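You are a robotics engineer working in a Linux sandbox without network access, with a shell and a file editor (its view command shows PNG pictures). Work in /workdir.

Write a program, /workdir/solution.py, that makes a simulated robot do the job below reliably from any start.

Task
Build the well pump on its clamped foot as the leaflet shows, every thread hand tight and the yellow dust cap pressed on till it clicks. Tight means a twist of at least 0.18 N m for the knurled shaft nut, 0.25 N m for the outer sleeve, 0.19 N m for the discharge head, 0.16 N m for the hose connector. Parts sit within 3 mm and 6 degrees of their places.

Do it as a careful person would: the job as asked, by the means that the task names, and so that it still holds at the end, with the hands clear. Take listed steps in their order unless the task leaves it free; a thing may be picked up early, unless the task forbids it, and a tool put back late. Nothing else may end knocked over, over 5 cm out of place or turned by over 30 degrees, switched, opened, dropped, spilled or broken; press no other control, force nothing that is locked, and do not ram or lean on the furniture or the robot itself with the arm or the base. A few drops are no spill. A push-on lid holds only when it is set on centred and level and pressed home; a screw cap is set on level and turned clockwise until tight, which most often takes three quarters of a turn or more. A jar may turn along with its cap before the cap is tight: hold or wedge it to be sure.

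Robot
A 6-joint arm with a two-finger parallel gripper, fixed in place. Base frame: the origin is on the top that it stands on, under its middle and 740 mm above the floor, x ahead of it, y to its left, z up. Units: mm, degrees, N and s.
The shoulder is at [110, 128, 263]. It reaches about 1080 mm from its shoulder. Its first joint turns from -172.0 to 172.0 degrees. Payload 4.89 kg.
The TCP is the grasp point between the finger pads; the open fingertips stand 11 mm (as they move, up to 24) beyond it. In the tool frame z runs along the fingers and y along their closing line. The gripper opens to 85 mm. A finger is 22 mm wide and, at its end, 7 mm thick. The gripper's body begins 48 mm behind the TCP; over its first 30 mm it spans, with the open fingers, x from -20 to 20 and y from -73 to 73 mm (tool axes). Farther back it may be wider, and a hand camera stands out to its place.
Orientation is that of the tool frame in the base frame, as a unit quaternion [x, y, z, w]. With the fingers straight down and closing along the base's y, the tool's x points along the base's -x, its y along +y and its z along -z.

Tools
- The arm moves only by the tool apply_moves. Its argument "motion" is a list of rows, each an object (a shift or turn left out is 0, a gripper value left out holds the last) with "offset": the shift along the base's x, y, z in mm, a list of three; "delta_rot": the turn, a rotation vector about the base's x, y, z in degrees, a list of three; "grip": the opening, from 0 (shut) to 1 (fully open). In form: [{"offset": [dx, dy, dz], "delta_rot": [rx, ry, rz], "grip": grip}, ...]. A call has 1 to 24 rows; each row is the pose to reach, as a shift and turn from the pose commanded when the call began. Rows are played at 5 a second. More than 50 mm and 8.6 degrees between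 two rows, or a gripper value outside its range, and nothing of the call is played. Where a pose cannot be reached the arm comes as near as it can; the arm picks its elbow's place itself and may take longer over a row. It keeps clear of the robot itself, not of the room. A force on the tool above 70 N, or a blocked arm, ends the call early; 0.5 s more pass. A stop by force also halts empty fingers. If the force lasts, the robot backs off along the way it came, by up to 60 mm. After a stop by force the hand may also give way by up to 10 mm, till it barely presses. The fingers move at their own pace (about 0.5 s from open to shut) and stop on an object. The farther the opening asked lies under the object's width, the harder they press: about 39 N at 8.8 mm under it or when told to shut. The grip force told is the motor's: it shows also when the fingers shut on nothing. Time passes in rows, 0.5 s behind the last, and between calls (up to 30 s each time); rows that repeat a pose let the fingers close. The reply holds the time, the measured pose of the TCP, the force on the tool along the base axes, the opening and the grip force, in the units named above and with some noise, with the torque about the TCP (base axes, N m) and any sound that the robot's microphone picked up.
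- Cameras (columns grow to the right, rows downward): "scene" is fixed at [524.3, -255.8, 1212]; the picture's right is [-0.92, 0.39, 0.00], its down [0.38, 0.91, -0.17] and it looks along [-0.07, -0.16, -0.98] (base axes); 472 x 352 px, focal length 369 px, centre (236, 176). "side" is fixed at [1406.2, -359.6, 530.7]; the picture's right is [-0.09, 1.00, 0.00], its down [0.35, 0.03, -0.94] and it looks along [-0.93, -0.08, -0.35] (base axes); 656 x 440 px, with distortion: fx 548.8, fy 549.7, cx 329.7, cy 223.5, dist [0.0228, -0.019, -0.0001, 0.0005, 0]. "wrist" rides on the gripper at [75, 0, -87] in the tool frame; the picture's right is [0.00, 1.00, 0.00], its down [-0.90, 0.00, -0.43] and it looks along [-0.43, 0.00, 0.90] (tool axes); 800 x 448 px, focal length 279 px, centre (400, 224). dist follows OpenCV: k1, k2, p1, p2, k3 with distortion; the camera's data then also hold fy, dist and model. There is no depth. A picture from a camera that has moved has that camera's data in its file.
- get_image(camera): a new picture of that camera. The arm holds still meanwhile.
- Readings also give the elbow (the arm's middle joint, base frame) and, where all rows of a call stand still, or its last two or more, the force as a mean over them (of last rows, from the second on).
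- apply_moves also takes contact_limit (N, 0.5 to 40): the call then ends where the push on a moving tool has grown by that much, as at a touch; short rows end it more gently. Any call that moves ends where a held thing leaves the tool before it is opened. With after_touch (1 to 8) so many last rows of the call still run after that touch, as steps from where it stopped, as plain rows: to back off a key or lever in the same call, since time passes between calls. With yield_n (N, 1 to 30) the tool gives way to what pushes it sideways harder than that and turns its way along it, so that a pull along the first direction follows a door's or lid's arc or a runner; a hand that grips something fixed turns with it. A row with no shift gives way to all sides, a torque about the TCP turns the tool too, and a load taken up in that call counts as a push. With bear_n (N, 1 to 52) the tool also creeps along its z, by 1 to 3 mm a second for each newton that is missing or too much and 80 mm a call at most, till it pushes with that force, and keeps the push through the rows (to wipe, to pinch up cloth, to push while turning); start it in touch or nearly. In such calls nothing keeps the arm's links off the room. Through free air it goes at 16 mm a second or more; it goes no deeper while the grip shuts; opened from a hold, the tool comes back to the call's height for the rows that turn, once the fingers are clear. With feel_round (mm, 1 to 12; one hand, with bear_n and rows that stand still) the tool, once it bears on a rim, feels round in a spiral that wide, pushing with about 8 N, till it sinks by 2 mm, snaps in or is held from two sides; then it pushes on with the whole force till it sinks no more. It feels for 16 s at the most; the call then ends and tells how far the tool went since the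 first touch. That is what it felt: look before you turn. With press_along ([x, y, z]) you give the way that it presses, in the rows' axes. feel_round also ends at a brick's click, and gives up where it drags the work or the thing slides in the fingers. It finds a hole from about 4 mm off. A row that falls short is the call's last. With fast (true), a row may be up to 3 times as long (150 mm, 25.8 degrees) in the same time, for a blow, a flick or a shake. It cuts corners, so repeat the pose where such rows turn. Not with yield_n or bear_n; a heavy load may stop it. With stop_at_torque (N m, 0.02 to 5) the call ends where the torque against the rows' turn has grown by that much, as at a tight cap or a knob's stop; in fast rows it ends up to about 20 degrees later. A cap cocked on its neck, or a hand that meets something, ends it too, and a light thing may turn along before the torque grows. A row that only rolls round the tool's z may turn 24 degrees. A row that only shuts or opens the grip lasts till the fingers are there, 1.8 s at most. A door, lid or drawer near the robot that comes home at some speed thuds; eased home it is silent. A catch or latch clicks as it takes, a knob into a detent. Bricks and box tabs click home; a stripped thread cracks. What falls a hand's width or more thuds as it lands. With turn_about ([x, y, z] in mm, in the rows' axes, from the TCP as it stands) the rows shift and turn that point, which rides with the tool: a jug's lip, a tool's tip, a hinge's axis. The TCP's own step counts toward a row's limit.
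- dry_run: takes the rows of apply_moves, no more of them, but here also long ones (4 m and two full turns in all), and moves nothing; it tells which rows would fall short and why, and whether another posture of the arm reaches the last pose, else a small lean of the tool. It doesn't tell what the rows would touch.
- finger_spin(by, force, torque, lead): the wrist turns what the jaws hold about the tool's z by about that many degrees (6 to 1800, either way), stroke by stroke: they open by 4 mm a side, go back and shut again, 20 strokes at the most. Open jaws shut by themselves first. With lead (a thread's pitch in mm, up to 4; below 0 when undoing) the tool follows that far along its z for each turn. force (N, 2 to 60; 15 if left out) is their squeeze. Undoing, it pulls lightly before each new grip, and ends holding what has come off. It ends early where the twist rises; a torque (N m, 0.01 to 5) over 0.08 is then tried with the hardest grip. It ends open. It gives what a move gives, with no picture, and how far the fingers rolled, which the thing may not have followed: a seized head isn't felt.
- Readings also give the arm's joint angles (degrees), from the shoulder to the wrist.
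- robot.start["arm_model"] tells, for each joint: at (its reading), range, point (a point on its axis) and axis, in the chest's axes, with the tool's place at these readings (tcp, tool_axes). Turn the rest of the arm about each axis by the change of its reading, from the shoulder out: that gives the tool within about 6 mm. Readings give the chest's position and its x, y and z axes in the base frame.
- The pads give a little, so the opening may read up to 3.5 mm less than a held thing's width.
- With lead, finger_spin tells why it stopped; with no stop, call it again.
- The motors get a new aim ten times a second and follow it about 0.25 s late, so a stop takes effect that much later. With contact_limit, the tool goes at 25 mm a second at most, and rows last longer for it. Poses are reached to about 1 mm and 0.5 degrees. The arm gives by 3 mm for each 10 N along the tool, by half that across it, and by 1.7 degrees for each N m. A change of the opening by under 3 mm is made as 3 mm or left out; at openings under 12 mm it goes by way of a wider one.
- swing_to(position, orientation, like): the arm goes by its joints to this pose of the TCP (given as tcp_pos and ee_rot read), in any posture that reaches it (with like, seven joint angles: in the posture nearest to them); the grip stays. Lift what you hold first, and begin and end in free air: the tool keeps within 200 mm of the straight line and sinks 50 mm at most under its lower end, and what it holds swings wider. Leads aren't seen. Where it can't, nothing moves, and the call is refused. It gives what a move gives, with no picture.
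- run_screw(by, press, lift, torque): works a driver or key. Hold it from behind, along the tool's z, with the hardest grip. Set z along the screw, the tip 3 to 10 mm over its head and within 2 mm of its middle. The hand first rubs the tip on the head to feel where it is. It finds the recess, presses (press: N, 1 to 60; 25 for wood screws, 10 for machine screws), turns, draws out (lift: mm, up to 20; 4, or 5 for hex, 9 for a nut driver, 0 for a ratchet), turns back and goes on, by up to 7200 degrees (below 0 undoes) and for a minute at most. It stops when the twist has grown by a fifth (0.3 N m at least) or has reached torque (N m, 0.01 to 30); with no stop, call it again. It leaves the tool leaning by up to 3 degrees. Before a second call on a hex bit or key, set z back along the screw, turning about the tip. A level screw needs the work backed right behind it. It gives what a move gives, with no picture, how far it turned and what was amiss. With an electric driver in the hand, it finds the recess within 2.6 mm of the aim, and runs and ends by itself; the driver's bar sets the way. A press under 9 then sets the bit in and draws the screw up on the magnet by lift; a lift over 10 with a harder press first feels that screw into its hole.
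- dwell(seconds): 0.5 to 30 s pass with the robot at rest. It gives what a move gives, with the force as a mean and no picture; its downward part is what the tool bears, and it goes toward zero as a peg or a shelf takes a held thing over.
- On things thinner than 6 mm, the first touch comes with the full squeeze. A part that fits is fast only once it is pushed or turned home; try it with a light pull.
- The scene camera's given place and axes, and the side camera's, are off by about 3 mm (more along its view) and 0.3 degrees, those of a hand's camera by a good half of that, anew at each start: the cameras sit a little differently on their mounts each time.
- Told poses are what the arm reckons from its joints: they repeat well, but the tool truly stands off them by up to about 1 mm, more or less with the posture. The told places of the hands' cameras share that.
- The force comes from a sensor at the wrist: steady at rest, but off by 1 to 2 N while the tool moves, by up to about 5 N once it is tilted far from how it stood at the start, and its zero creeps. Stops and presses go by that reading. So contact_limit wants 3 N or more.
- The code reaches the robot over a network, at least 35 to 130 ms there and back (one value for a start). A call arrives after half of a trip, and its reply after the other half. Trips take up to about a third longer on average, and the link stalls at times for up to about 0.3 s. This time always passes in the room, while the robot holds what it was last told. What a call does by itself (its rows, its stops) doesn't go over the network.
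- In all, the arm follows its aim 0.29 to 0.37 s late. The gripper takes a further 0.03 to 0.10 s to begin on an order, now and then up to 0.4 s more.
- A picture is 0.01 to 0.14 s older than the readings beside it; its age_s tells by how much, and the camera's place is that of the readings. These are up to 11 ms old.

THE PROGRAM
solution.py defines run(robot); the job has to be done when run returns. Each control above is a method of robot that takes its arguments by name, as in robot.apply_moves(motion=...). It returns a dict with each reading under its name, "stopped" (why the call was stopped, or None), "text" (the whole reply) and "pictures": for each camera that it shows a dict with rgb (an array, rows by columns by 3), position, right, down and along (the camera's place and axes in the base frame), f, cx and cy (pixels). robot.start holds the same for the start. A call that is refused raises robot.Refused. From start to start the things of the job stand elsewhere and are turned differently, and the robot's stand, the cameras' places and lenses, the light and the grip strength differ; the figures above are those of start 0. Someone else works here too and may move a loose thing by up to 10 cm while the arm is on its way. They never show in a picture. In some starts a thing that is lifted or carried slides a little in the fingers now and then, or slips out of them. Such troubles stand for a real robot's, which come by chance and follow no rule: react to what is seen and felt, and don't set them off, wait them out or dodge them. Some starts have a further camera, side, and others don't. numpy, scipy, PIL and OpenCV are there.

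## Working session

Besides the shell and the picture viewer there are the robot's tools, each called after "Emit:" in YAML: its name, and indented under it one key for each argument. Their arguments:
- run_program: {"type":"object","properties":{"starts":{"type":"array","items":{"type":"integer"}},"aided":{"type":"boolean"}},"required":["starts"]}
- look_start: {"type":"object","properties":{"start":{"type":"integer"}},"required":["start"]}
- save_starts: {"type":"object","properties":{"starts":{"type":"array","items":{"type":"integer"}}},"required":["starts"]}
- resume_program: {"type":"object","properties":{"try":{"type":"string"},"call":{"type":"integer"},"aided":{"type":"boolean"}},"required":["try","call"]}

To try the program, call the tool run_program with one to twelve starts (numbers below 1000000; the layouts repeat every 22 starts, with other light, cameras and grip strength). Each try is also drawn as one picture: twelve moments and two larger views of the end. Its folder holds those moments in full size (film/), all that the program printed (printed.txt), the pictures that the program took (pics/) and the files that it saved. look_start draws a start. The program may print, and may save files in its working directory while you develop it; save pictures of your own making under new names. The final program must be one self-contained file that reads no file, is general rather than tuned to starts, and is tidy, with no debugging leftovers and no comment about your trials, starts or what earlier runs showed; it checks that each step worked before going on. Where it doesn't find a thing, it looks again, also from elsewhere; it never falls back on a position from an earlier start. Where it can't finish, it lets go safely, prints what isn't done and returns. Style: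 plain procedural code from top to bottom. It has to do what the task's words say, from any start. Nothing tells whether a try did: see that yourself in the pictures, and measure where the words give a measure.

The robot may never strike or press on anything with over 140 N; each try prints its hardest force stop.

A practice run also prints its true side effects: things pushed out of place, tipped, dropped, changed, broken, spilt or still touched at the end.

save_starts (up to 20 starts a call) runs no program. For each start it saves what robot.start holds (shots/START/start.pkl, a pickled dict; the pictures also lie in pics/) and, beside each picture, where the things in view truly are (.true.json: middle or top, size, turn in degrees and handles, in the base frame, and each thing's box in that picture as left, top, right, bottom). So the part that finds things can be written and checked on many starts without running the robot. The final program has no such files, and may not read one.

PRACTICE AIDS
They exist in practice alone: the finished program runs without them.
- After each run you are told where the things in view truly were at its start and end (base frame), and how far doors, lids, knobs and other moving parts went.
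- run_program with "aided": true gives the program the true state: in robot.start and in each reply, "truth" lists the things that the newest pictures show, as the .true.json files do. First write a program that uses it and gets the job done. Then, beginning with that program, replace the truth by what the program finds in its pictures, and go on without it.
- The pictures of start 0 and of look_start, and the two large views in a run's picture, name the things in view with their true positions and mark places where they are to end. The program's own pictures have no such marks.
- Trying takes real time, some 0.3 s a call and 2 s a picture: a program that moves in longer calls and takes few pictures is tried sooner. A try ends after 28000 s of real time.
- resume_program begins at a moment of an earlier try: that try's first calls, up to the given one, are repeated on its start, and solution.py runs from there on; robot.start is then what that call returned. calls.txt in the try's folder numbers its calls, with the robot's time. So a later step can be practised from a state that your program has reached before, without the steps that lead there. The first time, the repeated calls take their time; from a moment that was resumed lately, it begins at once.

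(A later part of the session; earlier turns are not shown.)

```bash
cd /workdir && ./mkfinal && sed -n 1,480p solution.py
```

```text
undefined set()
unused top ['run'] []
 unused in viewpoints {'score'}
 unused in bulk_of {'high', 'low'}
lines 1876 longest 130
"""Build the four-stage well pump on its clamped foot, in the order of the leaflet.

Lengths are in mm, angles in degrees, forces in N and twists in N m; all places are in the base frame.
A pose is a pair (position, rotation matrix). A part's pose has its origin at the middle of the part's
lower end and its z along the part's axis.
"""
from types import SimpleNamespace

import cv2
import numpy as np
from scipy import ndimage
from scipy.optimize import least_squares, minimize
from scipy.spatial.transform import Rotation

UP = np.array([0.0, 0.0, 1.0])


class Unfinished(Exception):
    """The job can't be carried on."""


# ---------------------------------------------------------------- the parts

def grid(*axes):
    return np.stack(np.meshgrid(*axes, indexing="ij"), axis=-1).reshape(-1, len(axes)).astype(float)


def circles(height, *radii):
    angles = np.arange(12) * np.pi / 6
    return np.vstack([np.column_stack([r * np.cos(angles + r), r * np.sin(angles + r), np.full(12, height)]) for r in radii])


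def oblong(height, half_length, half_width):
    return np.vstack([grid(np.linspace(-half_length, half_length, 6)[1:-1], (-half_width, half_width), (height,)),
                      grid((-half_length, half_length), np.linspace(-half_width, half_width, 5)[1:-1], (height,))])


def kind(name, outline, grip, side_grip, marks, rim, **more):
    """What is known of a kind of part.

    outline: (radius, low, high) of each stretch along its axis
    grip: the width gripped as it stands, and how low the fingertips go
    side_grip: the width gripped as it lies, where along its axis, and how far past the axis the fingertips go
    marks: (colour, points) that show on the part and round it as it waits on the mat, its own colour first
    rim: (height, radius, how the colour changes outward) of a sharp circle seen from above
    lies: it waits on its side; upright_marks then show once it has been stood up
    trust: how much its marks and its upright_marks count against those of another kind
    ends: "alike" or "shaped", or else (inner radius, outer radius, how strong a pattern, whether the upper end has it)
    steepest: the most that the hand's lean and the part's tilt may add up to when it is stood up
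    """
    usual = dict(colour=marks[0][0], lies=False, upright_marks=marks, trust=(1.0, 1.0), ends="shaped", steepest=115)
    return SimpleNamespace(name=name, outline=outline, grip=grip, side_grip=side_grip, marks=marks, rim=rim,
                           height=outline[-1][2], **{**usual, **more})


RING = kind("strainer ring", [(29, 0, 22)], (58, 6), (58, 11, 9),
            [("not mat", circles(22, 28)), ("mat", circles(0, 6, 14)), ("mat", circles(22, 35, 38))],
            (22, 28.4, -1), colour="steel", ends="alike")
IMPELLER = kind("stage impeller", [(20, 0, 10.5)], (40, 1.5), (40, 5, 10),
                [("white", circles(10, 10, 17.5)), ("mat", circles(10, 23.5, 28))],
                (10, 19.9, -1), ends=(7.5, 13, 0.07, False))
BOWL = kind("diffuser bowl", [(25.5, 0, 20)], (51, 3), (51, 10, 9),
            [("dark", circles(20, 10, 17, 24)), ("mat", circles(18, 28.5, 34))],
            (20, 6.2, 1), ends=(10, 20, 0.065, True))
SPIDER = kind("bearing spider", [(25.5, 0, 12)], (51, 1.5), (51, 6, 10),
              [("gleam", circles(12, 10.5, 23.5)), ("dim", circles(12, 3, 17)), ("mat", circles(12, 30, 34))],
              (12, 25.1, -1), ends="alike")
BUSH = kind("shaft bush", [(9, 0, 9.5), (12, 9.5, 18)], (24, 11), (24, 14, 8),
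            [("white", circles(18, 9)), ("dim", circles(18, 1.5)), ("mat", circles(16, 17, 21))],
            (18, 5.7, 1), steepest=55)
NUT = kind("knurled shaft nut", [(13, 0, 10)], (26, 1.5), (26, 5, 10),
           [("brass", circles(10, 8, 11)), ("dim", circles(10, 1)), ("mat", circles(10, 17, 21))],
           (10, 4.4, 1), ends="alike")
SLEEVE = kind("outer sleeve", [(30, 0, 124)], (58, 96), (58, 72, 14),
              [("steel", oblong(55, 45, 8)), ("not mat", oblong(45, 60, 22)), ("mat", oblong(45, 69, 34))],
              (124, 28.65, -1), lies=True, trust=(1.0, 1.15), ends="alike", steepest=60,
              upright_marks=[("not mat", circles(124, 12, 24)), ("steel", circles(124, 28.3)), ("dim", circles(124, 6)),
                             ("mat", circles(124, 35, 39))])
HEAD = kind("discharge head", [(27, 0, 9), (29, 9, 15), (23.5, 15, 35)], (42, 18), (58, 12, 9),
            [("gleam", circles(35, 17)), ("brass", circles(15, 18, 22, 26)), ("mat", circles(15, 35, 40))],
            (35, 13.4, 1), steepest=70)
POPPET = kind("valve poppet", [(12, 0, 6), (6, 6, 33)], (12, 22), (12, 22, 8),
              [("red", circles(33, 2)), ("red", circles(5, 8)), ("mat", circles(5, 16, 20))],
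              (4, 11.5, (-1.5, 1.5, 0)), steepest=65)
CONNECTOR = kind("hose connector", [(12.5, 0, 8), (17.5, 8, 20), (10, 20, 43)], (21, 22), (21, 33, 8),
                 [("steel", grid((-11, -7.5, -4), (-7, 0, 7), (32,))), ("steel", grid((2, 7, 12, 18), (-4, 0, 4), (24,))),
                  ("not mat", grid((-19, -16), (-6, 0, 6), (26,))), ("mat", grid((4, 9, 14, 19), (-14, 14), (18,))),
                  ("mat", oblong(20, 27, 24))],
                 (43, 7.6, 1), lies=True, trust=(0.85, 0.9), steepest=55,
                 upright_marks=[("steel", circles(20, 13.5)), ("steel", circles(43, 8.5)), ("dim", circles(43, 2)),
                                ("mat", circles(20, 22, 26))])
CAP = kind("dust cap", [(14, 0, 17)], (27, 4), (27, 8, 8),
           [("yellow", circles(17, 1.5)), ("yellow", circles(17, 6, 11)), ("mat", circles(15, 18, 22))],
           (16.5, 13.3, (-1.5, -0.5, 1)), ends=(0, 11.5, 0.025, False), steepest=70)
KINDS = (RING, IMPELLER, BOWL, SPIDER, BUSH, NUT, SLEEVE, HEAD, POPPET, CONNECTOR, CAP)
FOOT_MARKS = [("brass", circles(55, 14, 19)), ("steel", oblong(10, 55, 40)), ("mat", oblong(10, 66, 51))]


# ---------------------------------------------------------------- poses

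def unit(v):
    return np.asarray(v, float) / np.linalg.norm(v)


def heading(angle):
    return np.array([np.cos(np.radians(angle)), np.sin(np.radians(angle)), 0.0])


def bearing(v):
    return np.degrees(np.arctan2(v[1], v[0]))


def wrap(angle, period=360.0):
    return (angle + period / 2) % period - period / 2


def turn(vector):
    return Rotation.from_rotvec(vector, degrees=True).as_matrix()


def turn_between(start, end):
    return Rotation.from_matrix(end @ start.T).as_rotvec(degrees=True)


def hand_rotation(yaw, lean=0.0):
    """Fingers down, the camera looking toward yaw. A negative lean brings the camera over the fingertips."""
    return turn(UP * yaw) @ turn([0, 180 - lean, 0])


def frame_along(axis):
    """A rotation whose z is this axis."""
    side = np.cross(UP, axis)
    side = unit(side) if np.linalg.norm(side) > 1e-6 else np.array([0.0, 1.0, 0.0])
    return np.column_stack([np.cross(side, axis), side, axis])


def compose(a, b):
    return a[0] + a[1] @ b[0], a[1] @ b[1]


def inverse(a):
    return -a[1].T @ a[0], a[1].T


def shifted(pose, shift):
    return pose[0] + np.asarray(shift, float), pose[1]


def line_between(start, end, step, step_angle):
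    """Poses on the straight way from start (left out) to end."""
    shift, spin = end[0] - start[0], turn_between(start[1], end[1])
    count = int(max(1, np.ceil(np.linalg.norm(shift) / step), np.ceil(np.linalg.norm(spin) / step_angle)))
    return [(start[0] + shift * k / count, turn(spin * k / count) @ start[1]) for k in range(1, count + 1)]


# ---------------------------------------------------------------- the arm

SHOULDER = np.array([60.0, 0.0, 263.0])
UPPER_ARM, FOREARM, WRIST_LINK, WRIST_ASIDE, HAND_LENGTH = 425.0, 392.0, 100.0, 134.0, 242.0
JOINT_LOW = np.array([-165.0, -90.0, 12.0, -60.0, 35.0, -170.0])
JOINT_HIGH = np.array([165.0, 105.0, 158.0, 267.0, 145.0, 170.0])


def arm_joints(pose):
    """The six joint angles for a tool pose in the arm's usual posture, or None where it is out of reach."""
    place, axes = pose
    wrist = place - HAND_LENGTH * axes[:, 2] - SHOULDER
    radius = np.hypot(wrist[0], wrist[1])
    if radius < WRIST_ASIDE + 30:
        return None
    pan = bearing(wrist) - np.degrees(np.arcsin(WRIST_ASIDE / radius))
    ahead, left = heading(pan), heading(pan + 90)
    link = unit(np.cross(axes[:, 2], left))
    reach = wrist - WRIST_LINK * link
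    out, rise = reach @ ahead, reach[2]
    cos_elbow = (out ** 2 + rise ** 2 - UPPER_ARM ** 2 - FOREARM ** 2) / (2 * UPPER_ARM * FOREARM)
    if abs(cos_elbow) > 1:
        return None
    elbow = np.arccos(cos_elbow)
    lift = np.arctan2(out, rise) - np.arctan2(FOREARM * np.sin(elbow), UPPER_ARM + FOREARM * cos_elbow)
    pitch = np.degrees(lift + elbow + np.arctan2(link[2], link @ ahead))
    joints = np.array([pan, np.degrees(lift), np.degrees(elbow), pitch, np.degrees(np.arccos(axes[:, 2] @ left)),
                       np.degrees(np.arctan2(link @ axes[:, 1], -link @ axes[:, 0]))])
    return joints if np.all((joints > JOINT_LOW) & (joints < JOINT_HIGH)) else None


def arm_chain(joints):
    """The tool's pose at these joint angles, and the arm's links as (end, end, radius)."""
    pan, lift, elbow, pitch, yaw, roll = joints
    ahead, left = heading(pan), heading(pan + 90)

    def leaning(angle):
        return np.sin(np.radians(angle)) * ahead + np.cos(np.radians(angle)) * UP

    knee = SHOULDER + UPPER_ARM * leaning(lift)
    end = knee + FOREARM * leaning(lift + elbow)
    link = leaning(lift + elbow - pitch + 90)
    wrist = end + WRIST_ASIDE * left + WRIST_LINK * link
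    z = np.cos(np.radians(yaw)) * left + np.sin(np.radians(yaw)) * np.cross(left, link)
    x = turn(z * roll) @ -link
    links = [(SHOULDER + 138 * left, knee + 138 * left, 62), (knee + 138 * left, knee + 20 * left, 58), (knee, end, 44),
             (end, end + WRIST_ASIDE * left, 48), (wrist - (WRIST_LINK + 15) * link, wrist, 46),
             (wrist - 15 * z, wrist + 90 * z, 44)]
    return (wrist + HAND_LENGTH * z, np.column_stack([x, np.cross(z, x), z])), links


def fingertip(gap):
    """How far the fingertips stand beyond the TCP at this opening."""
    return min(23.7, np.sqrt(57.5 ** 2 - (gap / 2 - 5.5) ** 2) - 33.1)


# ---------------------------------------------------------------- what the arm must keep clear of

def cylinder(pose, radius, low, high):
    return compose(pose, (UP * (low + high) / 2, np.eye(3))), np.array([radius, (high - low) / 2])


def box(pose, low, high):
    low, high = np.array(low, float), np.array(high, float)
    return compose(pose, ((low + high) / 2, np.eye(3))), (high - low) / 2


def standing_at(x, y, yaw=0.0):
    return np.array([x, y, 0.0]), turn(UP * yaw)


ROBOT_STAND = [box(standing_at(0, 0), (-122, -224, 74), (162, 224, 116)), cylinder(standing_at(60, 0), 112, 0, 80),
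               cylinder(standing_at(60, 0), 78, 0, 345), cylinder(standing_at(-79, -174), 27, 100, 1500)]
MAST_GUARD = box(standing_at(0, 0), (-140, -224, 0), (-98, -150, 1500))
MAST_BERTHS = (129, 50, 91)  # how far the arm's control keeps the elbow, the forearm and the wrist from the camera's mast


def distance_to(points, solid):
    (centre, axes), half = solid
    local = np.abs((points - centre) @ axes)
    if len(half) == 2:
        local = np.column_stack([np.hypot(local[:, 0], local[:, 1]), local[:, 2]])
    beyond = local - half
    return np.linalg.norm(np.maximum(beyond, 0), axis=1) + np.minimum(beyond.max(axis=1), 0)


def clearance(balls, solids):
    """The least gap between any ball (x, y, z, radius) and any solid."""
    return min([np.min(distance_to(balls[:, :3], solid) - balls[:, 3]) for solid in solids], default=1000.0)


def moved_balls(balls, pose):
    return np.column_stack([pose[0] + balls[:, :3] @ pose[1].T, balls[:, 3]])


def ball_row(start, end, radius):
    count = int(np.linalg.norm(np.subtract(end, start)) / (0.8 * radius)) + 2
    return np.column_stack([np.linspace(start, end, count), np.full(count, radius)])


def hand_balls(gap):
    """The gripper and its camera at this opening, as balls in the tool frame."""
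    tip, side = fingertip(gap), gap / 2
    rows = [ball_row((0, 0, -104), (0, 0, -135), 38), ball_row((-34, 0, -97), (-34, 0, -120), 25),
            ball_row((40, 0, -118), (70, 0, -108), 11), ball_row((80, 0, -98), (82, 0, -104), 20)]
    for y in (-1, 1):
        rows.append(ball_row((0, 0, -75), (0, y * 32, -82), 20))
        for x in (-1, 1):
            rows += [ball_row((x * 8, y * (side + 3.5), tip - 3), (x * 8, y * (side + 3.5), tip - 36), 3.6),
                     ball_row((x * 7, y * (side + 7), tip - 27), (x * 7, y * (side + 24), tip - 50), 7),
                     ball_row((x * 7, y * (side + 24), tip - 50), (x * 7, y * (54 + gap / 9), -64 - gap / 4), 9),
                     ball_row((x * 13, y * (side + 7), tip - 44), (x * 13, y * 13, -77), 7)]
    return np.vstack(rows)


def part_solids(part):
    return [cylinder(part.pose, *section) for section in part.kind.outline]


def part_balls(kind):
    """A part's outline as points in its own frame."""
    rim = np.array([heading(angle) for angle in range(0, 360, 30)])
    points = [rim * radius + UP * z for radius, low, high in kind.outline
              for z in np.linspace(low, high, 2 + int((high - low) / 15))]
    return np.column_stack([np.vstack(points), np.zeros(12 * len(points))])


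def sections_of(step):
    """What a step adds to the pump's outline."""
    return [(radius, low + step.seat, high + step.seat) for radius, low, high in step.kind.outline]


def fixed_solids(cell):
    solids = ROBOT_STAND + cell.scenery
    if cell.foot is not None:
        solids = solids + [box(cell.foot, (-62, -47, 0), (62, 47, 10)), box(cell.foot, (-54, -14, 0), (54, 14, 23))]
        solids += [cylinder(cell.foot, *section) for section in cell.pump]
    return solids


def all_solids(cell, without=None):
    return fixed_solids(cell) + [solid for part in cell.parts if part is not without and part is not cell.held
                                 for solid in part_solids(part)]


def link_balls(joints):
    return [ball_row(*link) for link in arm_chain(joints)[1]]


def mast_room(links):
    return min(distance_to(link[:, :3], MAST_GUARD).min() - berth for link, berth in zip(links[1:], MAST_BERTHS))


def room_at(pose, balls, solids):
    """How much room the hand (these balls) and the arm have at a tool pose; far below zero where it is out of reach."""
    joints = arm_joints(pose)
    if joints is None:
        return -1000.0
    hand = moved_balls(balls, pose)
    links = link_balls(joints)
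    arm, long_links, wrist = np.vstack(links), np.vstack(links[:3]), np.vstack(links[4:] + [hand])
    gaps = np.linalg.norm(wrist[:, None, :3] - long_links[None, :, :3], axis=2) - wrist[:, 3:] - long_links[:, 3]
    bulky = np.vstack([hand[hand[:, 3] > 8], arm])
    return min(clearance(hand, solids), clearance(np.vstack(links[3:]), solids) - 5, mast_room(links),
               clearance(long_links, solids[len(ROBOT_STAND):]) - 5, np.min(bulky[:, 2] - bulky[:, 3]), gaps.min() + 6)


# ---------------------------------------------------------------- moving

ROUTE_HEIGHTS = ((0, 0), (110, 110), (150, 150), (110, 250), (200, 200), (150, 300), (250, 250), (300, 300), (350, 350),
                 (420, 420), (520, 520))


def note(cell, reply):
    cell.reply = reply
    cell.tool = np.array(reply["tcp_pos"], float), Rotation.from_quat(reply["ee_rot"]).as_matrix()
    cell.force = np.array(reply["contact_force"], float)
    cell.gap = float(reply["finger_gap"])
    cell.clicks += any(line.startswith("heard") and ("snap" in line or "click" in line) for line in reply["text"].split("\n"))


def rows_for(cell, poses):
    return [{"offset": (place - cell.aim[0]).tolist(), "delta_rot": turn_between(cell.aim[1], axes).tolist()}
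            for place, axes in poses]


def control_allows(cell, poses):
    """Whether the arm's control would let the tool run through these poses. It is asked where they pass near the mast."""
    postures = [arm_joints(pose) for pose in poses]
    if all(joints is not None and mast_room(link_balls(joints)) > 10 for joints in postures):
        return True
    rows = rows_for(cell, [poses[round(k)] for k in np.linspace(0, len(poses) - 1, min(24, len(poses)))])
    for before, row in zip(rows, rows[1:]):
        spin = np.array(row["delta_rot"])
        if np.linalg.norm(spin - before["delta_rot"]) > 180:
            row["delta_rot"] = (spin - 360 * unit(spin)).tolist()
    verdict = cell.robot.dry_run(motion=rows)["text"]
    return "the robot's body" not in verdict


def play(cell, poses, gap=None, **options):
    """Run the tool through these poses. False if something stopped it."""
    for first in range(0, len(poses), 20):
        chunk = poses[first:first + 20]
        rows = rows_for(cell, chunk)
        if gap is not None:
            rows = [dict(row, grip=float(np.clip(gap / 85, 0, 1))) for row in rows]
        note(cell, cell.robot.apply_moves(motion=rows, **options))
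        stopped = cell.reply["stopped"] or "out of reach" in cell.reply["text"]
        cell.aim = cell.tool if stopped or "bear_n" in options else chunk[-1]
        if stopped:
            return False
    return True


def trim_aim(cell):
    """In free air, draw the reckoned commanded pose toward the measured one; the joints' sticking averages out."""
    spin = turn_between(cell.aim[1], cell.tool[1])
    cell.aim = cell.aim[0] + 0.4 * (cell.tool[0] - cell.aim[0]), turn(0.4 * spin) @ cell.aim[1]


def glide(cell, goal, gap=None, step=40):
    """A straight move through free air."""
    arrived = play(cell, line_between(cell.aim, goal, step, 8) + [goal], gap)
    trim_aim(cell)
    return arrived


def feel_toward(cell, goal, limit):
    """A slow straight move that ends at a push of this many newtons. False if it touched something."""
    return play(cell, line_between(cell.aim, goal, 10, 4), contact_limit=limit)


def set_gap(cell, gap):
    play(cell, [cell.aim] * 2, gap)


def carried_balls(gap, held):
    balls = hand_balls(gap)
    return balls if held is None else np.vstack([balls, moved_balls(part_balls(held.kind), held.in_hand)])


def overhang_of(held):
    """From the fingers to the far end of a sleeve gripped so near its other end that it may swing down; else zero."""
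    if held is None or held.kind is not SLEEVE or abs(held.pose[1][2, 2]) > 0.5:
        return np.zeros(3)
    axis = held.in_hand[1][:, 2]
    off_middle = held.in_hand[0] @ axis + SLEEVE.height / 2
    return axis * (off_middle + np.sign(off_middle) * SLEEVE.height / 2) * (abs(off_middle) > 38)


def hanging_balls(cell):
    """The places that the held part may swing down to, in the tool frame."""
    out = overhang_of(cell.held)
    down = -cell.aim[1][2] * np.linalg.norm(out)
    return [ball_row((0, 0, 0), end, 30) for end in (down, (out + down) / np.sqrt(2)) if out.any()]


def raised(pose, height):
    """The pose lifted to this height, and drawn toward the robot as far as the reach asks."""
    inward = unit((SHOULDER - pose[0]) * [1, 1, 0])
    for pull in range(0, 300, 20):
        higher = shifted(pose, UP * max(0, height - pose[0][2]) + inward * pull)
        if arm_joints(higher) is not None:
            return higher
    return pose


def swing_between(start, end):
    """Poses on the way from start to end on which every joint turns evenly."""
    first, last = arm_joints(start), arm_joints(end)
    if first is None or last is None:
        return line_between(start, end, 40, 7)
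    for count in range(1 + int(np.abs(last - first).max() / 7), 200):
        poses = [start] + [arm_chain(first + (last - first) * k / count)[0] for k in range(1, count)] + [end]
        if all(len(line_between(a, b, 45, 8)) == 1 for a, b in zip(poses, poses[1:])):
            return poses[1:]


def find_route(cell, goal, balls, solids, then):
    """The lowest way to goal that keeps well clear of everything and can go on to the poses in then; None if there is none."""
    start, best, best_room = cell.aim, None, 2.0
    for heights in ROUTE_HEIGHTS:
        leave, arrive = raised(start, heights[0]), raised(goal, heights[1])
        across = swing_between(leave, arrive)
        ends = [line_between(start, leave, 40, 8), line_between(arrive, goal, 40, 8)]
        route = (ends[0] if leave[0][2] > start[0][2] else []) + across + ends[1]
        room = route_room([leave] + across, np.vstack([balls] + hanging_balls(cell)), solids, 25)
        room = min(room, 5 * route_room([start] + ends[0], balls, solids, 5),
                   5 * route_room([arrive] + ends[1], balls, solids, 5))
        if room > best_room + 1 and control_allows(cell, route + then):
            best, best_room = route, room
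        if best_room >= 24:
            break
    return best


def route_room(poses, balls, solids, enough):
    """The least room along a way, counted up to enough."""
    room = enough
    for start, end in zip(poses, poses[1:]):
        for pose in line_between(start, end, 20, 5):
            room = min(room, room_at(pose, balls, solids), np.min(moved_balls(balls, pose)[:, 2]) + 5)
            if room < 0:
                return room
    return room


def ease_out(cell, balls, solids):
    """From a cramped pose, make the short move that gains the most room."""
    level = turn_between(cell.aim[1], hand_rotation(bearing(cell.aim[1][:, 1]) - 90))
    goals = [(cell.aim[0] + shift, turn(level * share) @ cell.aim[1])
             for shift in grid((0, -25, 25), (0, -25, 25), (25, 0)) for share in (0, 0.3)]

    def merit(goal):
        rooms = [min(room_at(pose, balls, solids), 15) for pose in line_between(cell.aim, goal, 8, 4)]
        return min(rooms) + rooms[-1]

    for goal in sorted(goals, key=merit, reverse=True):
        if control_allows(cell, [goal]):
            feel_toward(cell, goal, 10)
            return


def travel(cell, goal, gap=None, then=()):
```

```bash
cd /workdir && sed -n 481,960p solution.py
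```

```text
    """Go to a pose on a planned way. False if the arm didn't get there or lost its load."""
    balls, solids = carried_balls(max(cell.gap, gap or 0), cell.held), all_solids(cell, cell.held)
    route = find_route(cell, goal, balls, solids, list(then))
    if route is None and room_at(cell.aim, balls, solids) < 8:
        ease_out(cell, balls, solids)
        route = find_route(cell, goal, balls, solids, list(then))
    if route is None:
        return False
    arrived = play(cell, route, gap)
    trim_aim(cell)
    return arrived and np.linalg.norm(cell.tool[0] - goal[0]) < 8


# ---------------------------------------------------------------- pictures

MAT_COLOUR = np.array([74.0, 116.0, 94.0])


def as_view(picture):
    """A picture with its camera's pose, its colours balanced on the bench's green mat."""
    axes = np.column_stack([picture["right"], picture["down"], picture["along"]]).astype(float)
    rgb = np.asarray(picture["rgb"], np.float32)
    red, green, blue = cv2.split(cv2.blur(rgb, (3, 3)) + 4)
    greenish = (green > 1.2 * red) & (green > 1.05 * blue) & (green > 40)
    mat = np.median(rgb[greenish], axis=0) if greenish.mean() > 0.02 else MAT_COLOUR
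    told = np.array(picture["position"], float), axes
    return SimpleNamespace(rgb=(rgb * (MAT_COLOUR / mat)).astype(np.float32), told=told, camera=told,
                           focal=np.array([picture["f"], picture.get("fy", picture["f"])], float),
                           centre=np.array([picture["cx"], picture["cy"]], float))


def project(view, points):
    local = (points - view.camera[0]) @ view.camera[1]
    return view.centre + view.focal * local[..., :2] / np.maximum(local[..., 2:], 1.0)


def sight_lines(view, pixels):
    flat = (np.asarray(pixels, float) - view.centre) / view.focal
    return np.concatenate([flat, np.ones_like(flat[..., :1])], axis=-1) @ view.camera[1].T


def on_level(view, pixels, height):
    """Where these pixels lie on the level plane at this height."""
    lines = sight_lines(view, pixels)
    return view.camera[0] + lines * (height - view.camera[0][2]) / np.minimum(lines[..., 2:], -0.05)


def sample(view, image, points):
    """An image's values where these points show; zero outside the picture."""
    pixels = project(view, points).astype(np.float32).reshape(-1, 2)
    rows = np.resize(pixels, (len(pixels) // 1024 + 1, 1024, 2))
    values = cv2.remap(image, rows, None, cv2.INTER_LINEAR).reshape((-1,) + image.shape[2:])
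    return values[:len(pixels)].reshape(points.shape[:-1] + image.shape[2:])


def ramp(value, low, high):
    return np.clip((value - low) / (high - low), 0, 1)


def colours(rgb):
    """How well each pixel fits each of the job's colours, from 0 to 1."""
    red, green, blue = np.moveaxis(rgb + 6, -1, 0)
    cool, warm, light = np.log(green / red), np.log(green / blue), (red + green + blue) / 3
    plain = ramp(np.abs(cool - 0.03), 0.26, 0.14) * ramp(np.abs(warm - 0.04), 0.3, 0.16)
    mat = ramp(cool, 0.16, 0.3) * ramp(warm, 0.02, 0.09) * ramp(warm, 0.45, 0.3) * ramp(green, 22, 36)
    white = plain * ramp(light, 125, 170)
    brass = ramp(cool, 0.18, 0.02) * ramp(cool, -0.6, -0.4) * ramp(warm, 0.22, 0.42)
    return {"mat": mat, "not mat": 1 - mat, "white": white, "brass": brass,
            "gleam": np.maximum(white, brass * ramp(light, 60, 85)),
            "paper": plain * ramp(light, 110, 150),
            "dark": plain * ramp(light, 115, 80),
            "steel": plain * ramp(light, 50, 80),
            "dim": ramp(light, 110, 75),
            "yellow": ramp(cool, -0.6, -0.4) * ramp(warm, 0.6, 0.9) * ramp(light, 90, 115),
            "red": ramp(cool, -0.4, -0.7) * ramp(warm, 0.5, 0.3)}


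def tints(view):
    if not hasattr(view, "tints"):
        view.tints = colours(cv2.GaussianBlur(view.rgb, (0, 0), 0.6))
    return view.tints


def placed(points, spots):
    """The points of a model at each of many spots (x, y, yaw) on the bench."""
    cos, sin = np.cos(np.radians(spots[:, 2:])), np.sin(np.radians(spots[:, 2:]))
    x, y, z = points.T
    return np.stack([spots[:, :1] + cos * x - sin * y, spots[:, 1:2] + sin * x + cos * y, z + 0 * cos], axis=-1)


def best_spot(score, spots, steps):
    """The spot that scores best, refined from the best of these in ever smaller steps, and its score."""
    scores = np.concatenate([score(spots[k:k + 4000]) for k in range(0, len(spots), 4000)])
    nudges = grid(*[(-1, -0.5, 0, 0.5, 1) if step else (0,) for step in steps]) * steps
    for scale in (1, 1, 0.5, 0.25, 0.12):
        spots = spots[np.argmax(scores)] + nudges * scale
        scores = score(spots)
    return spots[np.argmax(scores)], scores.max()


def rim_points(view, pose, rim, reach):
    """Points, in a part's frame, of the sharpest edges near a rim: (height, radius, how the colour changes outward)."""
    height, radius, change = rim
    spokes = np.array([heading(angle) for angle in range(0, 360, 5)])
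    steps = np.arange(-reach - 0.3, reach + 0.31, 0.1)
    points = spokes[:, None] * (radius + steps)[:, None] + UP * height
    shades = (sample(view, view.rgb, pose[0] + points @ pose[1].T) * change).mean(axis=2)
    slopes = ndimage.gaussian_filter1d(shades, 3, axis=1, order=1, mode="nearest")
    sharpest = slopes.argmax(axis=1)
    clear = (slopes.max(axis=1) > 0.5) & (sharpest > 2) & (sharpest < len(steps) - 3)
    return points[np.arange(len(spokes)), sharpest][clear]


def fit_rim(view, pose, rim):
    """A part's pose slid across its axis to fit a rim, and the share of the rim that showed."""
    for reach, slack in ((3.0, 3.0), (1.5, 3.0), (0.9, 0.1)):
        points = rim_points(view, pose, rim, reach)[:, :2]
        if len(points) < 10:
            return pose, 0.0

        def misses(circle):
            return np.append(np.linalg.norm(points - circle[:2], axis=1) - circle[2], slack * (circle[2] - rim[1]))

        circle = least_squares(misses, [0.0, 0.0, rim[1]], loss="soft_l1", f_scale=0.1).x
        circle = least_squares(misses, circle, loss="cauchy", f_scale=0.15).x
        pose = compose(pose, (circle * [1, 1, 0], np.eye(3)))
    return pose, np.sum(np.abs(misses(circle)[:-1]) < 0.3) / 72


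def seek_rim(view, pose, rim):
    """The best fit of a rim from trial places all round a rough pose."""
    nudges = grid(range(-12, 13, 4), range(-12, 13, 4), (0,))
    return max((fit_rim(view, shifted(pose, nudge), rim) for nudge in nudges), key=lambda fit: fit[1])


def corner_bearing(view, centre, radius, change=1):
    """Which way a corner of a hexagon points, given how the colour changes outward."""
    angles = np.arange(0, 360, 3)
    spokes = np.array([heading(angle) for angle in angles])
    shades = sum(sample(view, view.rgb, centre + spokes * radius * scale) for scale in (0.94, 1, 1.06))
    shades = (shades * change).mean(axis=1)
    return np.degrees(np.angle(-np.mean(shades * np.exp(6j * np.radians(angles))))) / 6


# ---------------------------------------------------------------- the bench and the leaflet

LEAFLET_SIZE, LEAFLET_LEAN = np.array([211.0, 305.0]), 29.0


def bench_mask(view):
    """The largest stretch of mat in a picture."""
    labels = ndimage.label(ndimage.binary_opening(tints(view)["mat"] > 0.6, iterations=2))[0]
    return labels == 1 + np.argmax(np.bincount(labels.ravel(), minlength=2)[1:])


def loose_things(view):
    """Rough places of the patches that the mat surrounds."""
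    mat = bench_mask(view)
    labels, count = ndimage.label(ndimage.binary_fill_holes(mat) & (tints(view)["mat"] < 0.2))
    middles = ndimage.center_of_mass(labels > 0, labels, [k for k in range(1, count + 1) if np.sum(labels == k) > 12])
    return on_level(view, np.reshape(middles, (-1, 2))[:, ::-1], 10)


def find_leaflet(views, middle):
    """The pose of the middle of the leaflet's lower edge, with y pointing behind it."""
    half, tall = LEAFLET_SIZE

    def on_sheet(points):
        return np.insert(points, 1, 0, axis=1) @ turn([-LEAFLET_LEAN, 0, 0]).T + UP * 5

    def frame(margin):
        across, up = np.linspace(-half, half, 8) * 0.9, tall * np.array([0.05, 0.15, 0.3, 0.55, 0.85])
        return on_sheet(np.vstack([grid(across, (-margin, tall + margin)), grid((-half - margin, half + margin), up)]))

    inside, around = np.vstack([frame(-9), on_sheet(grid((-130, 0, 130), (70, 150)))]), frame(9)
    layers = []
    for view in views:
        sheet = cv2.morphologyEx(tints(view)["paper"], cv2.MORPH_CLOSE, np.ones((7, 7)))
        printed = ramp(cv2.blur(sheet - tints(view)["paper"], (21, 21)), 0, 0.08)
        layers.append((view, (sheet * (0.3 + 0.7 * printed) - tints(view)["mat"]).astype(np.float32)))

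    def score(spots):
        return sum(sample(view, layer, placed(inside, spots)).mean(axis=1)
                   - 0.8 * sample(view, layer, placed(around, spots)).mean(axis=1) for view, layer in layers)

    spots = grid(np.arange(-640, 641, 20), np.arange(-640, 641, 20), np.arange(0, 360, 7.5))
    behind = -spots[:, 0] * np.sin(np.radians(spots[:, 2])) + spots[:, 1] * np.cos(np.radians(spots[:, 2]))
    facing = (behind > 100) & (behind > 0.5 * np.hypot(spots[:, 0], spots[:, 1]))
    return standing_at(*best_spot(score, spots[facing] + [middle[0], middle[1], 0], (20, 20, 6))[0])


# ---------------------------------------------------------------- finding the parts

def likeness(views, marks, spots):
    """How well a thing's marks show at each spot, from 0 to 1, in the two views that show them best."""
    scores = np.ones((len(views), len(spots)))
    for colour, points in marks:
        there = placed(points, spots)
        scores *= [sample(view, tints(view)[colour], there).mean(axis=1) for view in views]
    return np.sort(scores ** (1 / len(marks)), axis=0)[-2:].mean(axis=0)


def sightings(views, marks, places, most, yaws=(0,)):
    """The best few (score, spot), best first, for a thing with these marks near these places."""
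    spots = places * [1, 1, 0]
    spots = spots[likeness(views, marks[:1], spots) > 0.3]
    spots = spots[likeness(views, marks[-1:], spots) > 0.25]
    spots = np.vstack([spots + [0, 0, yaw] for yaw in yaws])
    scores, found = likeness(views, marks, spots), []
    while len(found) < most and len(spots):
        best = spots[np.argmax(scores)]
        spot, score = best_spot(lambda trials: likeness(views, marks, trials), best[None], (3, 3, 8 * (len(yaws) > 1)))
        found.append((score, spot))
        apart = np.linalg.norm(spots[:, :2] - best[:2], axis=1) > 25
        spots, scores = spots[apart], scores[apart]
    return sorted(found, key=lambda entry: -entry[0])


def part_at(kind, spot):
    """A part settled as it usually waits on the mat; the long ones lie, with their upper end toward the spot's yaw."""
    if not kind.lies:
        return SimpleNamespace(kind=kind, pose=standing_at(*spot), settled=True)
    axis = heading(spot[2])
    middle = np.array([spot[0], spot[1], 29.5 if kind is SLEEVE else 16])
    return SimpleNamespace(kind=kind, pose=(middle - axis * kind.height / 2, frame_along(axis)), settled=True)


def middle_of(part):
    return part.pose[0] + part.pose[1][:, 2] * part.kind.height / 2


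def tilt_of(part):
    return np.degrees(np.arccos(np.clip(part.pose[1][2, 2], -1, 1)))


def lowest_of(part):
    return np.min(moved_balls(part_balls(part.kind), part.pose)[:, 2])


def stands(part):
    """Whether a part stands upright on the mat."""
    return tilt_of(part) < 3 and abs(part.pose[0][2]) < 3


def is_flat(part):
    """Whether a part rests on one of its ends, or nearly so."""
    return abs(tilt_of(part) - 90) > 68


def forget(cell, part):
    cell.parts = [other for other in cell.parts if other is not part]


def bench_places(cell, step):
    """Places on the bench, before and beside the leaflet."""
    along = (cell.middle - cell.leaflet[0]) @ cell.leaflet[1][:, 0]
    places = grid(np.arange(along - 750, along + 750, step), np.arange(-580, 160, step), (0,))
    return cell.leaflet[0] + places @ cell.leaflet[1].T


def mat_places(cell, views):
    """Places within easy reach, and how much of what lies round each is mat."""
    places = bench_places(cell, 30)
    reach = np.linalg.norm((places - SHOULDER)[:, :2], axis=1)
    places = places[(reach > 360) & (reach < 760) & ((places - cell.leaflet[0]) @ cell.leaflet[1][:, 1] < 0)]
    around = places[:, None] + circles(0, 45, 95)
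    shares = [sample(view, ndimage.binary_fill_holes(bench_mask(view)).astype(np.float32), around) for view in views]
    return places, np.max(shares, axis=0).mean(axis=1)


def find_parts(cell, views):
    """The parts still to be fitted that these views show; each thing goes to the kind that it is most like."""
    places = bench_places(cell, 5)
    for solid in fixed_solids(cell):
        places = places[distance_to(places + UP * 5, solid) > 4]
    wanted = [step.kind.name for step in cell.steps]
    yaws = {SLEEVE.name: range(0, 180, 15), CONNECTOR.name: range(0, 360, 20)}
    found = [(score * kind.trust[0], part_at(kind, spot)) for kind in KINDS if kind.name in wanted
             for score, spot in sightings(views, kind.marks, places, 2 * wanted.count(kind.name) + 3, yaws.get(kind.name, (0,)))
             if score > 0.62]
    found += [(score * kind.trust[1], SimpleNamespace(kind=kind, pose=standing_at(*spot))) for kind in KINDS
              if kind.lies and kind.name in wanted and (kind is cell.steps[0].kind or kind.name in cell.dropped)
              for score, spot in sightings(views, kind.upright_marks, places, 3) if score > 0.68]
    parts = []
    for score, part in sorted(found, key=lambda entry: -entry[0]):
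        body = moved_balls(part_balls(part.kind), part.pose)
        taken = [solid for other in parts for solid in part_solids(other)]
        inside = clearance(np.append(middle_of(part), 0)[None], taken) < 6 or clearance(body, taken) < -8
        if part.kind.name in wanted and not inside:
            wanted.remove(part.kind.name)
            part.settled = part.kind is SLEEVE or part.kind.name not in cell.dropped
            parts.append(part)
    return parts


def edge_bearing(view, spot, half_length, half_width, height):
    """The yaw near the spot's that runs along and across the straight edges of a thing."""
    along, across = np.arange(-half_length, half_length, 0.5), np.arange(-half_width, half_width, 0.5)
    shades = sample(view, view.rgb, placed(grid(along, across, (height,)), spot[None])[0]).mean(axis=1)
    shades = shades.reshape(len(along), len(across))
    slope = ndimage.gaussian_filter(shades, 2, order=(1, 0)) + 1j * ndimage.gaussian_filter(shades, 2, order=(0, 1))
    slope = slope[5:-5, 5:-5]
    return spot[2] + np.degrees(np.angle(np.sum(slope ** 4 / (np.abs(slope) ** 2.5 + 1e-6)))) / 4


def sleeve_ends(view, spot):
    """The lying sleeve's spot, from its two ends and the seam of the band at its lower end, and how plainly they show."""
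    along, across = np.arange(-85, 85.1, 0.25), np.arange(-20, 21, 2.0)
    points = grid(along, across, (0,))
    points[:, 2] = 29.5 + np.sqrt(29 ** 2 - points[:, 1] ** 2)
    shades = np.log(sample(view, view.rgb, placed(points, spot[None])[0]) + 10).reshape(len(along), len(across), 3)
    edges = np.sqrt(np.linalg.norm(ndimage.gaussian_filter1d(shades, 2, axis=0, order=1), axis=2)).mean(axis=1)
    edges = ndimage.gaussian_filter1d(edges, 2)
    trials = grid(np.arange(-20, 20.1, 0.25), (1, -1))
    low, seam, plain, high = (np.interp(trials[:, 0] + trials[:, 1] * at, along, edges) for at in (-61.7, -54.3, 54.3, 61.7))
    scores = np.cbrt(np.maximum(low - plain, 0) * np.maximum(seam - plain, 0) * np.maximum(high - plain, 0))
    shift, way = trials[np.argmax(scores)]
    return spot + heading(spot[2]) * shift + [0, 0, 90 - 90 * way], scores.max()


def fit_lying(view, part):
    """A lying part's place and direction from a close picture, and how like it the picture is."""
    kind, middle = part.kind, middle_of(part)
    spot = np.array([middle[0], middle[1], bearing(part.pose[1][:, 2])])
    nudges = grid(np.arange(-9, 9.1, 0.75), np.arange(-9, 9.1, 0.75), (0,))
    for _ in range(3):
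        spot[2] = edge_bearing(view, spot, *((48, 22, 52) if kind is SLEEVE else (23, 13, 29)))
        scores = likeness([view], kind.marks, spot + nudges)
        spot = spot + np.average(nudges, axis=0, weights=np.exp(80 * (scores - scores.max())))
    if kind is SLEEVE:
        spot, plain = sleeve_ends(view, spot)
        return part_at(kind, spot).pose, 4 * plain
    return part_at(kind, spot).pose, scores.max()


# ---------------------------------------------------------------- looking about

LOOK_DISTANCE = 235


def scenery_at(leaflet):
    """The leaflet on its stand and the partition behind it, as solids."""
    half, tall = LEAFLET_SIZE
    sheet = compose(leaflet, (np.zeros(3), turn([-LEAFLET_LEAN, 0, 0])))
    return [box(sheet, (-half - 8, -8, 0), (half + 8, 100, tall + 8)), box(leaflet, (-1200, 170, 0), (1200, 340, 450))]


def snap(cell):
    play(cell, [cell.aim] * 2)
    reply = cell.robot.get_image(camera="wrist")
    view = as_view(reply["pictures"]["wrist"])
    view.camera = compose(view.told, cell.camera_error)
    return view


def viewpoints(cell, place, yaws, leans):
    """Tool poses that bring the hand camera to this place, best first."""
    balls, solids, found = hand_balls(85), all_solids(cell), []
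    for lean in leans:
        for yaw in yaws:
            axes = hand_rotation(yaw, lean)
            pose = place - axes @ cell.mount[0], axes
            room = room_at(pose, balls, solids)
            if room > 12:
                roll = abs(arm_joints(pose)[5] - cell.reply["joint angles"][-1])
                found.append((min(room, 30) - roll / 20 - abs(lean - leans[0]), pose))
    return [pose for score, pose in sorted(found, key=lambda entry: -entry[0])]


def look_from(cell, place, yaws, leans):
    """A picture with the hand camera at this place; None if the arm can't get it there."""
    for pose in viewpoints(cell, place, yaws, leans)[:12:2]:
        if travel(cell, pose, 85):
            return snap(cell)
    return None


def survey_views(cell, columns, rows):
    """Pictures from above the bench, at these distances beside the parts' middle and before the leaflet."""
    origin, axes = cell.leaflet
    along, across = (cell.middle - origin) @ axes[:, 0], bearing(axes[:, 1])
    if (cell.aim[0] - cell.middle) @ axes[:, 0] > 0:
        columns = columns[::-1]
    views = []
    for k, column in enumerate(columns):
        for row in rows[::(-1) ** k]:
            for share in (1, 0.75, 0.5):
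                place = origin + axes @ [along + column * share, -row, 450]
                view = look_from(cell, place, (across, across + 180), (-10, -25))
                if view is not None:
                    views.append(view)
                    break
    return views


def calibrate(cell):
    """Look at the foot's dark seal from all sides, to fix both the shaft's place and how the hand camera sits."""
    seal, seen = (55, 10, 1), []
    over = cell.foot[0] + UP * (55 + LOOK_DISTANCE)
    yaws = [yaw for yaw in np.arange(-150, 151, 10) + bearing(over - SHOULDER) if viewpoints(cell, over, (yaw,), (-25,))]
    for k, yaw in enumerate(yaws[::max(1, (len(yaws) - 1) // 5)]):
        view = (look_from(cell, over + heading(yaw + 90) * 40 * (-1) ** k, (yaw,), (-25,))
                or look_from(cell, over, (yaw,), (-25,)))
        if view is not None:
            pose, share = seek_rim(view, cell.foot, seal)
            if share > 0.55:
                seen.append((view, project(view, pose[0] + UP * 55)))
    if len(seen) < 3:
        return False

    def misses(guess):
        gaps = []
        for view, pixel in seen:
            view.camera = compose(view.told, (guess[2:5], turn(guess[5:])))
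            gaps += list((on_level(view, pixel, 55)[:2] - guess[:2]) / 0.3)
        return np.concatenate([gaps, guess[2:5] / 1.7, guess[5:] / 0.17])

    best = least_squares(misses, np.concatenate([cell.foot[0][:2], np.zeros(6)])).x
    if np.abs(misses(best)[:-6]).max() > 3.5:
        return False
    cell.camera_error = best[2:5], turn(best[5:])
    cell.foot = standing_at(best[0], best[1], bearing(cell.foot[1][:, 0]))
    return True


def take_stock(cell, widely=False):
    """Survey the bench for the parts still to be fitted, more widely if some don't show."""
    cell.views = []
    for columns, rows in (((-330, 0, 330), (140, 350)), ((-560, -170, 170, 560), (60, 250, 440))):
        cell.views += survey_views(cell, columns, rows)
        if not cell.views or cell.foot is None and not find_foot(cell, cell.views):
            continue
        for view in cell.views:
            view.camera = compose(view.told, cell.camera_error)
        cell.parts, cell.mat = find_parts(cell, cell.views), mat_places(cell, cell.views)
        if len(cell.parts) == len(cell.steps) and not widely:
            return
    if not cell.views:
        raise Unfinished("the arm finds no way to look over the bench")
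    if cell.foot is None:
        raise Unfinished("the pump's foot wasn't found")


def find_foot(cell, views):
    for score, spot in sightings(views, FOOT_MARKS, bench_places(cell, 5), 3, range(0, 180, 15)):
        cell.foot = standing_at(*spot)
        if score > 0.65 and calibrate(cell):
            return True
    cell.foot = None
    return False


def is_there(view, part):
    """Bring a part's place up to date from a close picture; False if it doesn't show where it was."""
    middle = middle_of(part)
    spot = np.array([middle[0], middle[1], bearing(part.pose[1][:, 2])])
    marks = part.kind.upright_marks if stands(part) else part.kind.marks
    nudges = grid(np.arange(-9, 9.1, 1), np.arange(-9, 9.1, 1), (0,))
    scores = likeness([view], marks, spot + nudges)
    if scores.max() < 0.66:
        return False
    part.pose = shifted(part.pose, np.average(nudges, axis=0, weights=np.exp(60 * (scores - scores.max()))))
    return True


def inspect(cell, part, yaws):
    """Look straight down on a part and fix its pose. False if it, or a thing near it, is no longer where it was."""
    middle = middle_of(part)
    place = middle * [1, 1, 2] + UP * LOOK_DISTANCE
    view = look_from(cell, place, yaws, (-25,))
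    for aside in [np.zeros(3)] + [heading(way) * length for length in (50, 90) for way in range(0, 360, 45)]:
        view = view or look_from(cell, place + aside, range(0, 360, 15), (-25, -10, -35, 5))
    if view is None or not is_there(view, part):
        return False
    if stands(part):
        part.pose, share = fit_rim(view, standing_at(*part.pose[0][:2]), part.kind.rim)
    else:
        part.pose, share = fit_lying(view, part)
    for other in cell.parts:
        plain = np.linalg.norm(middle_of(other) - middle) < 170 and 40 < project(view, middle_of(other))[1] < 215
```

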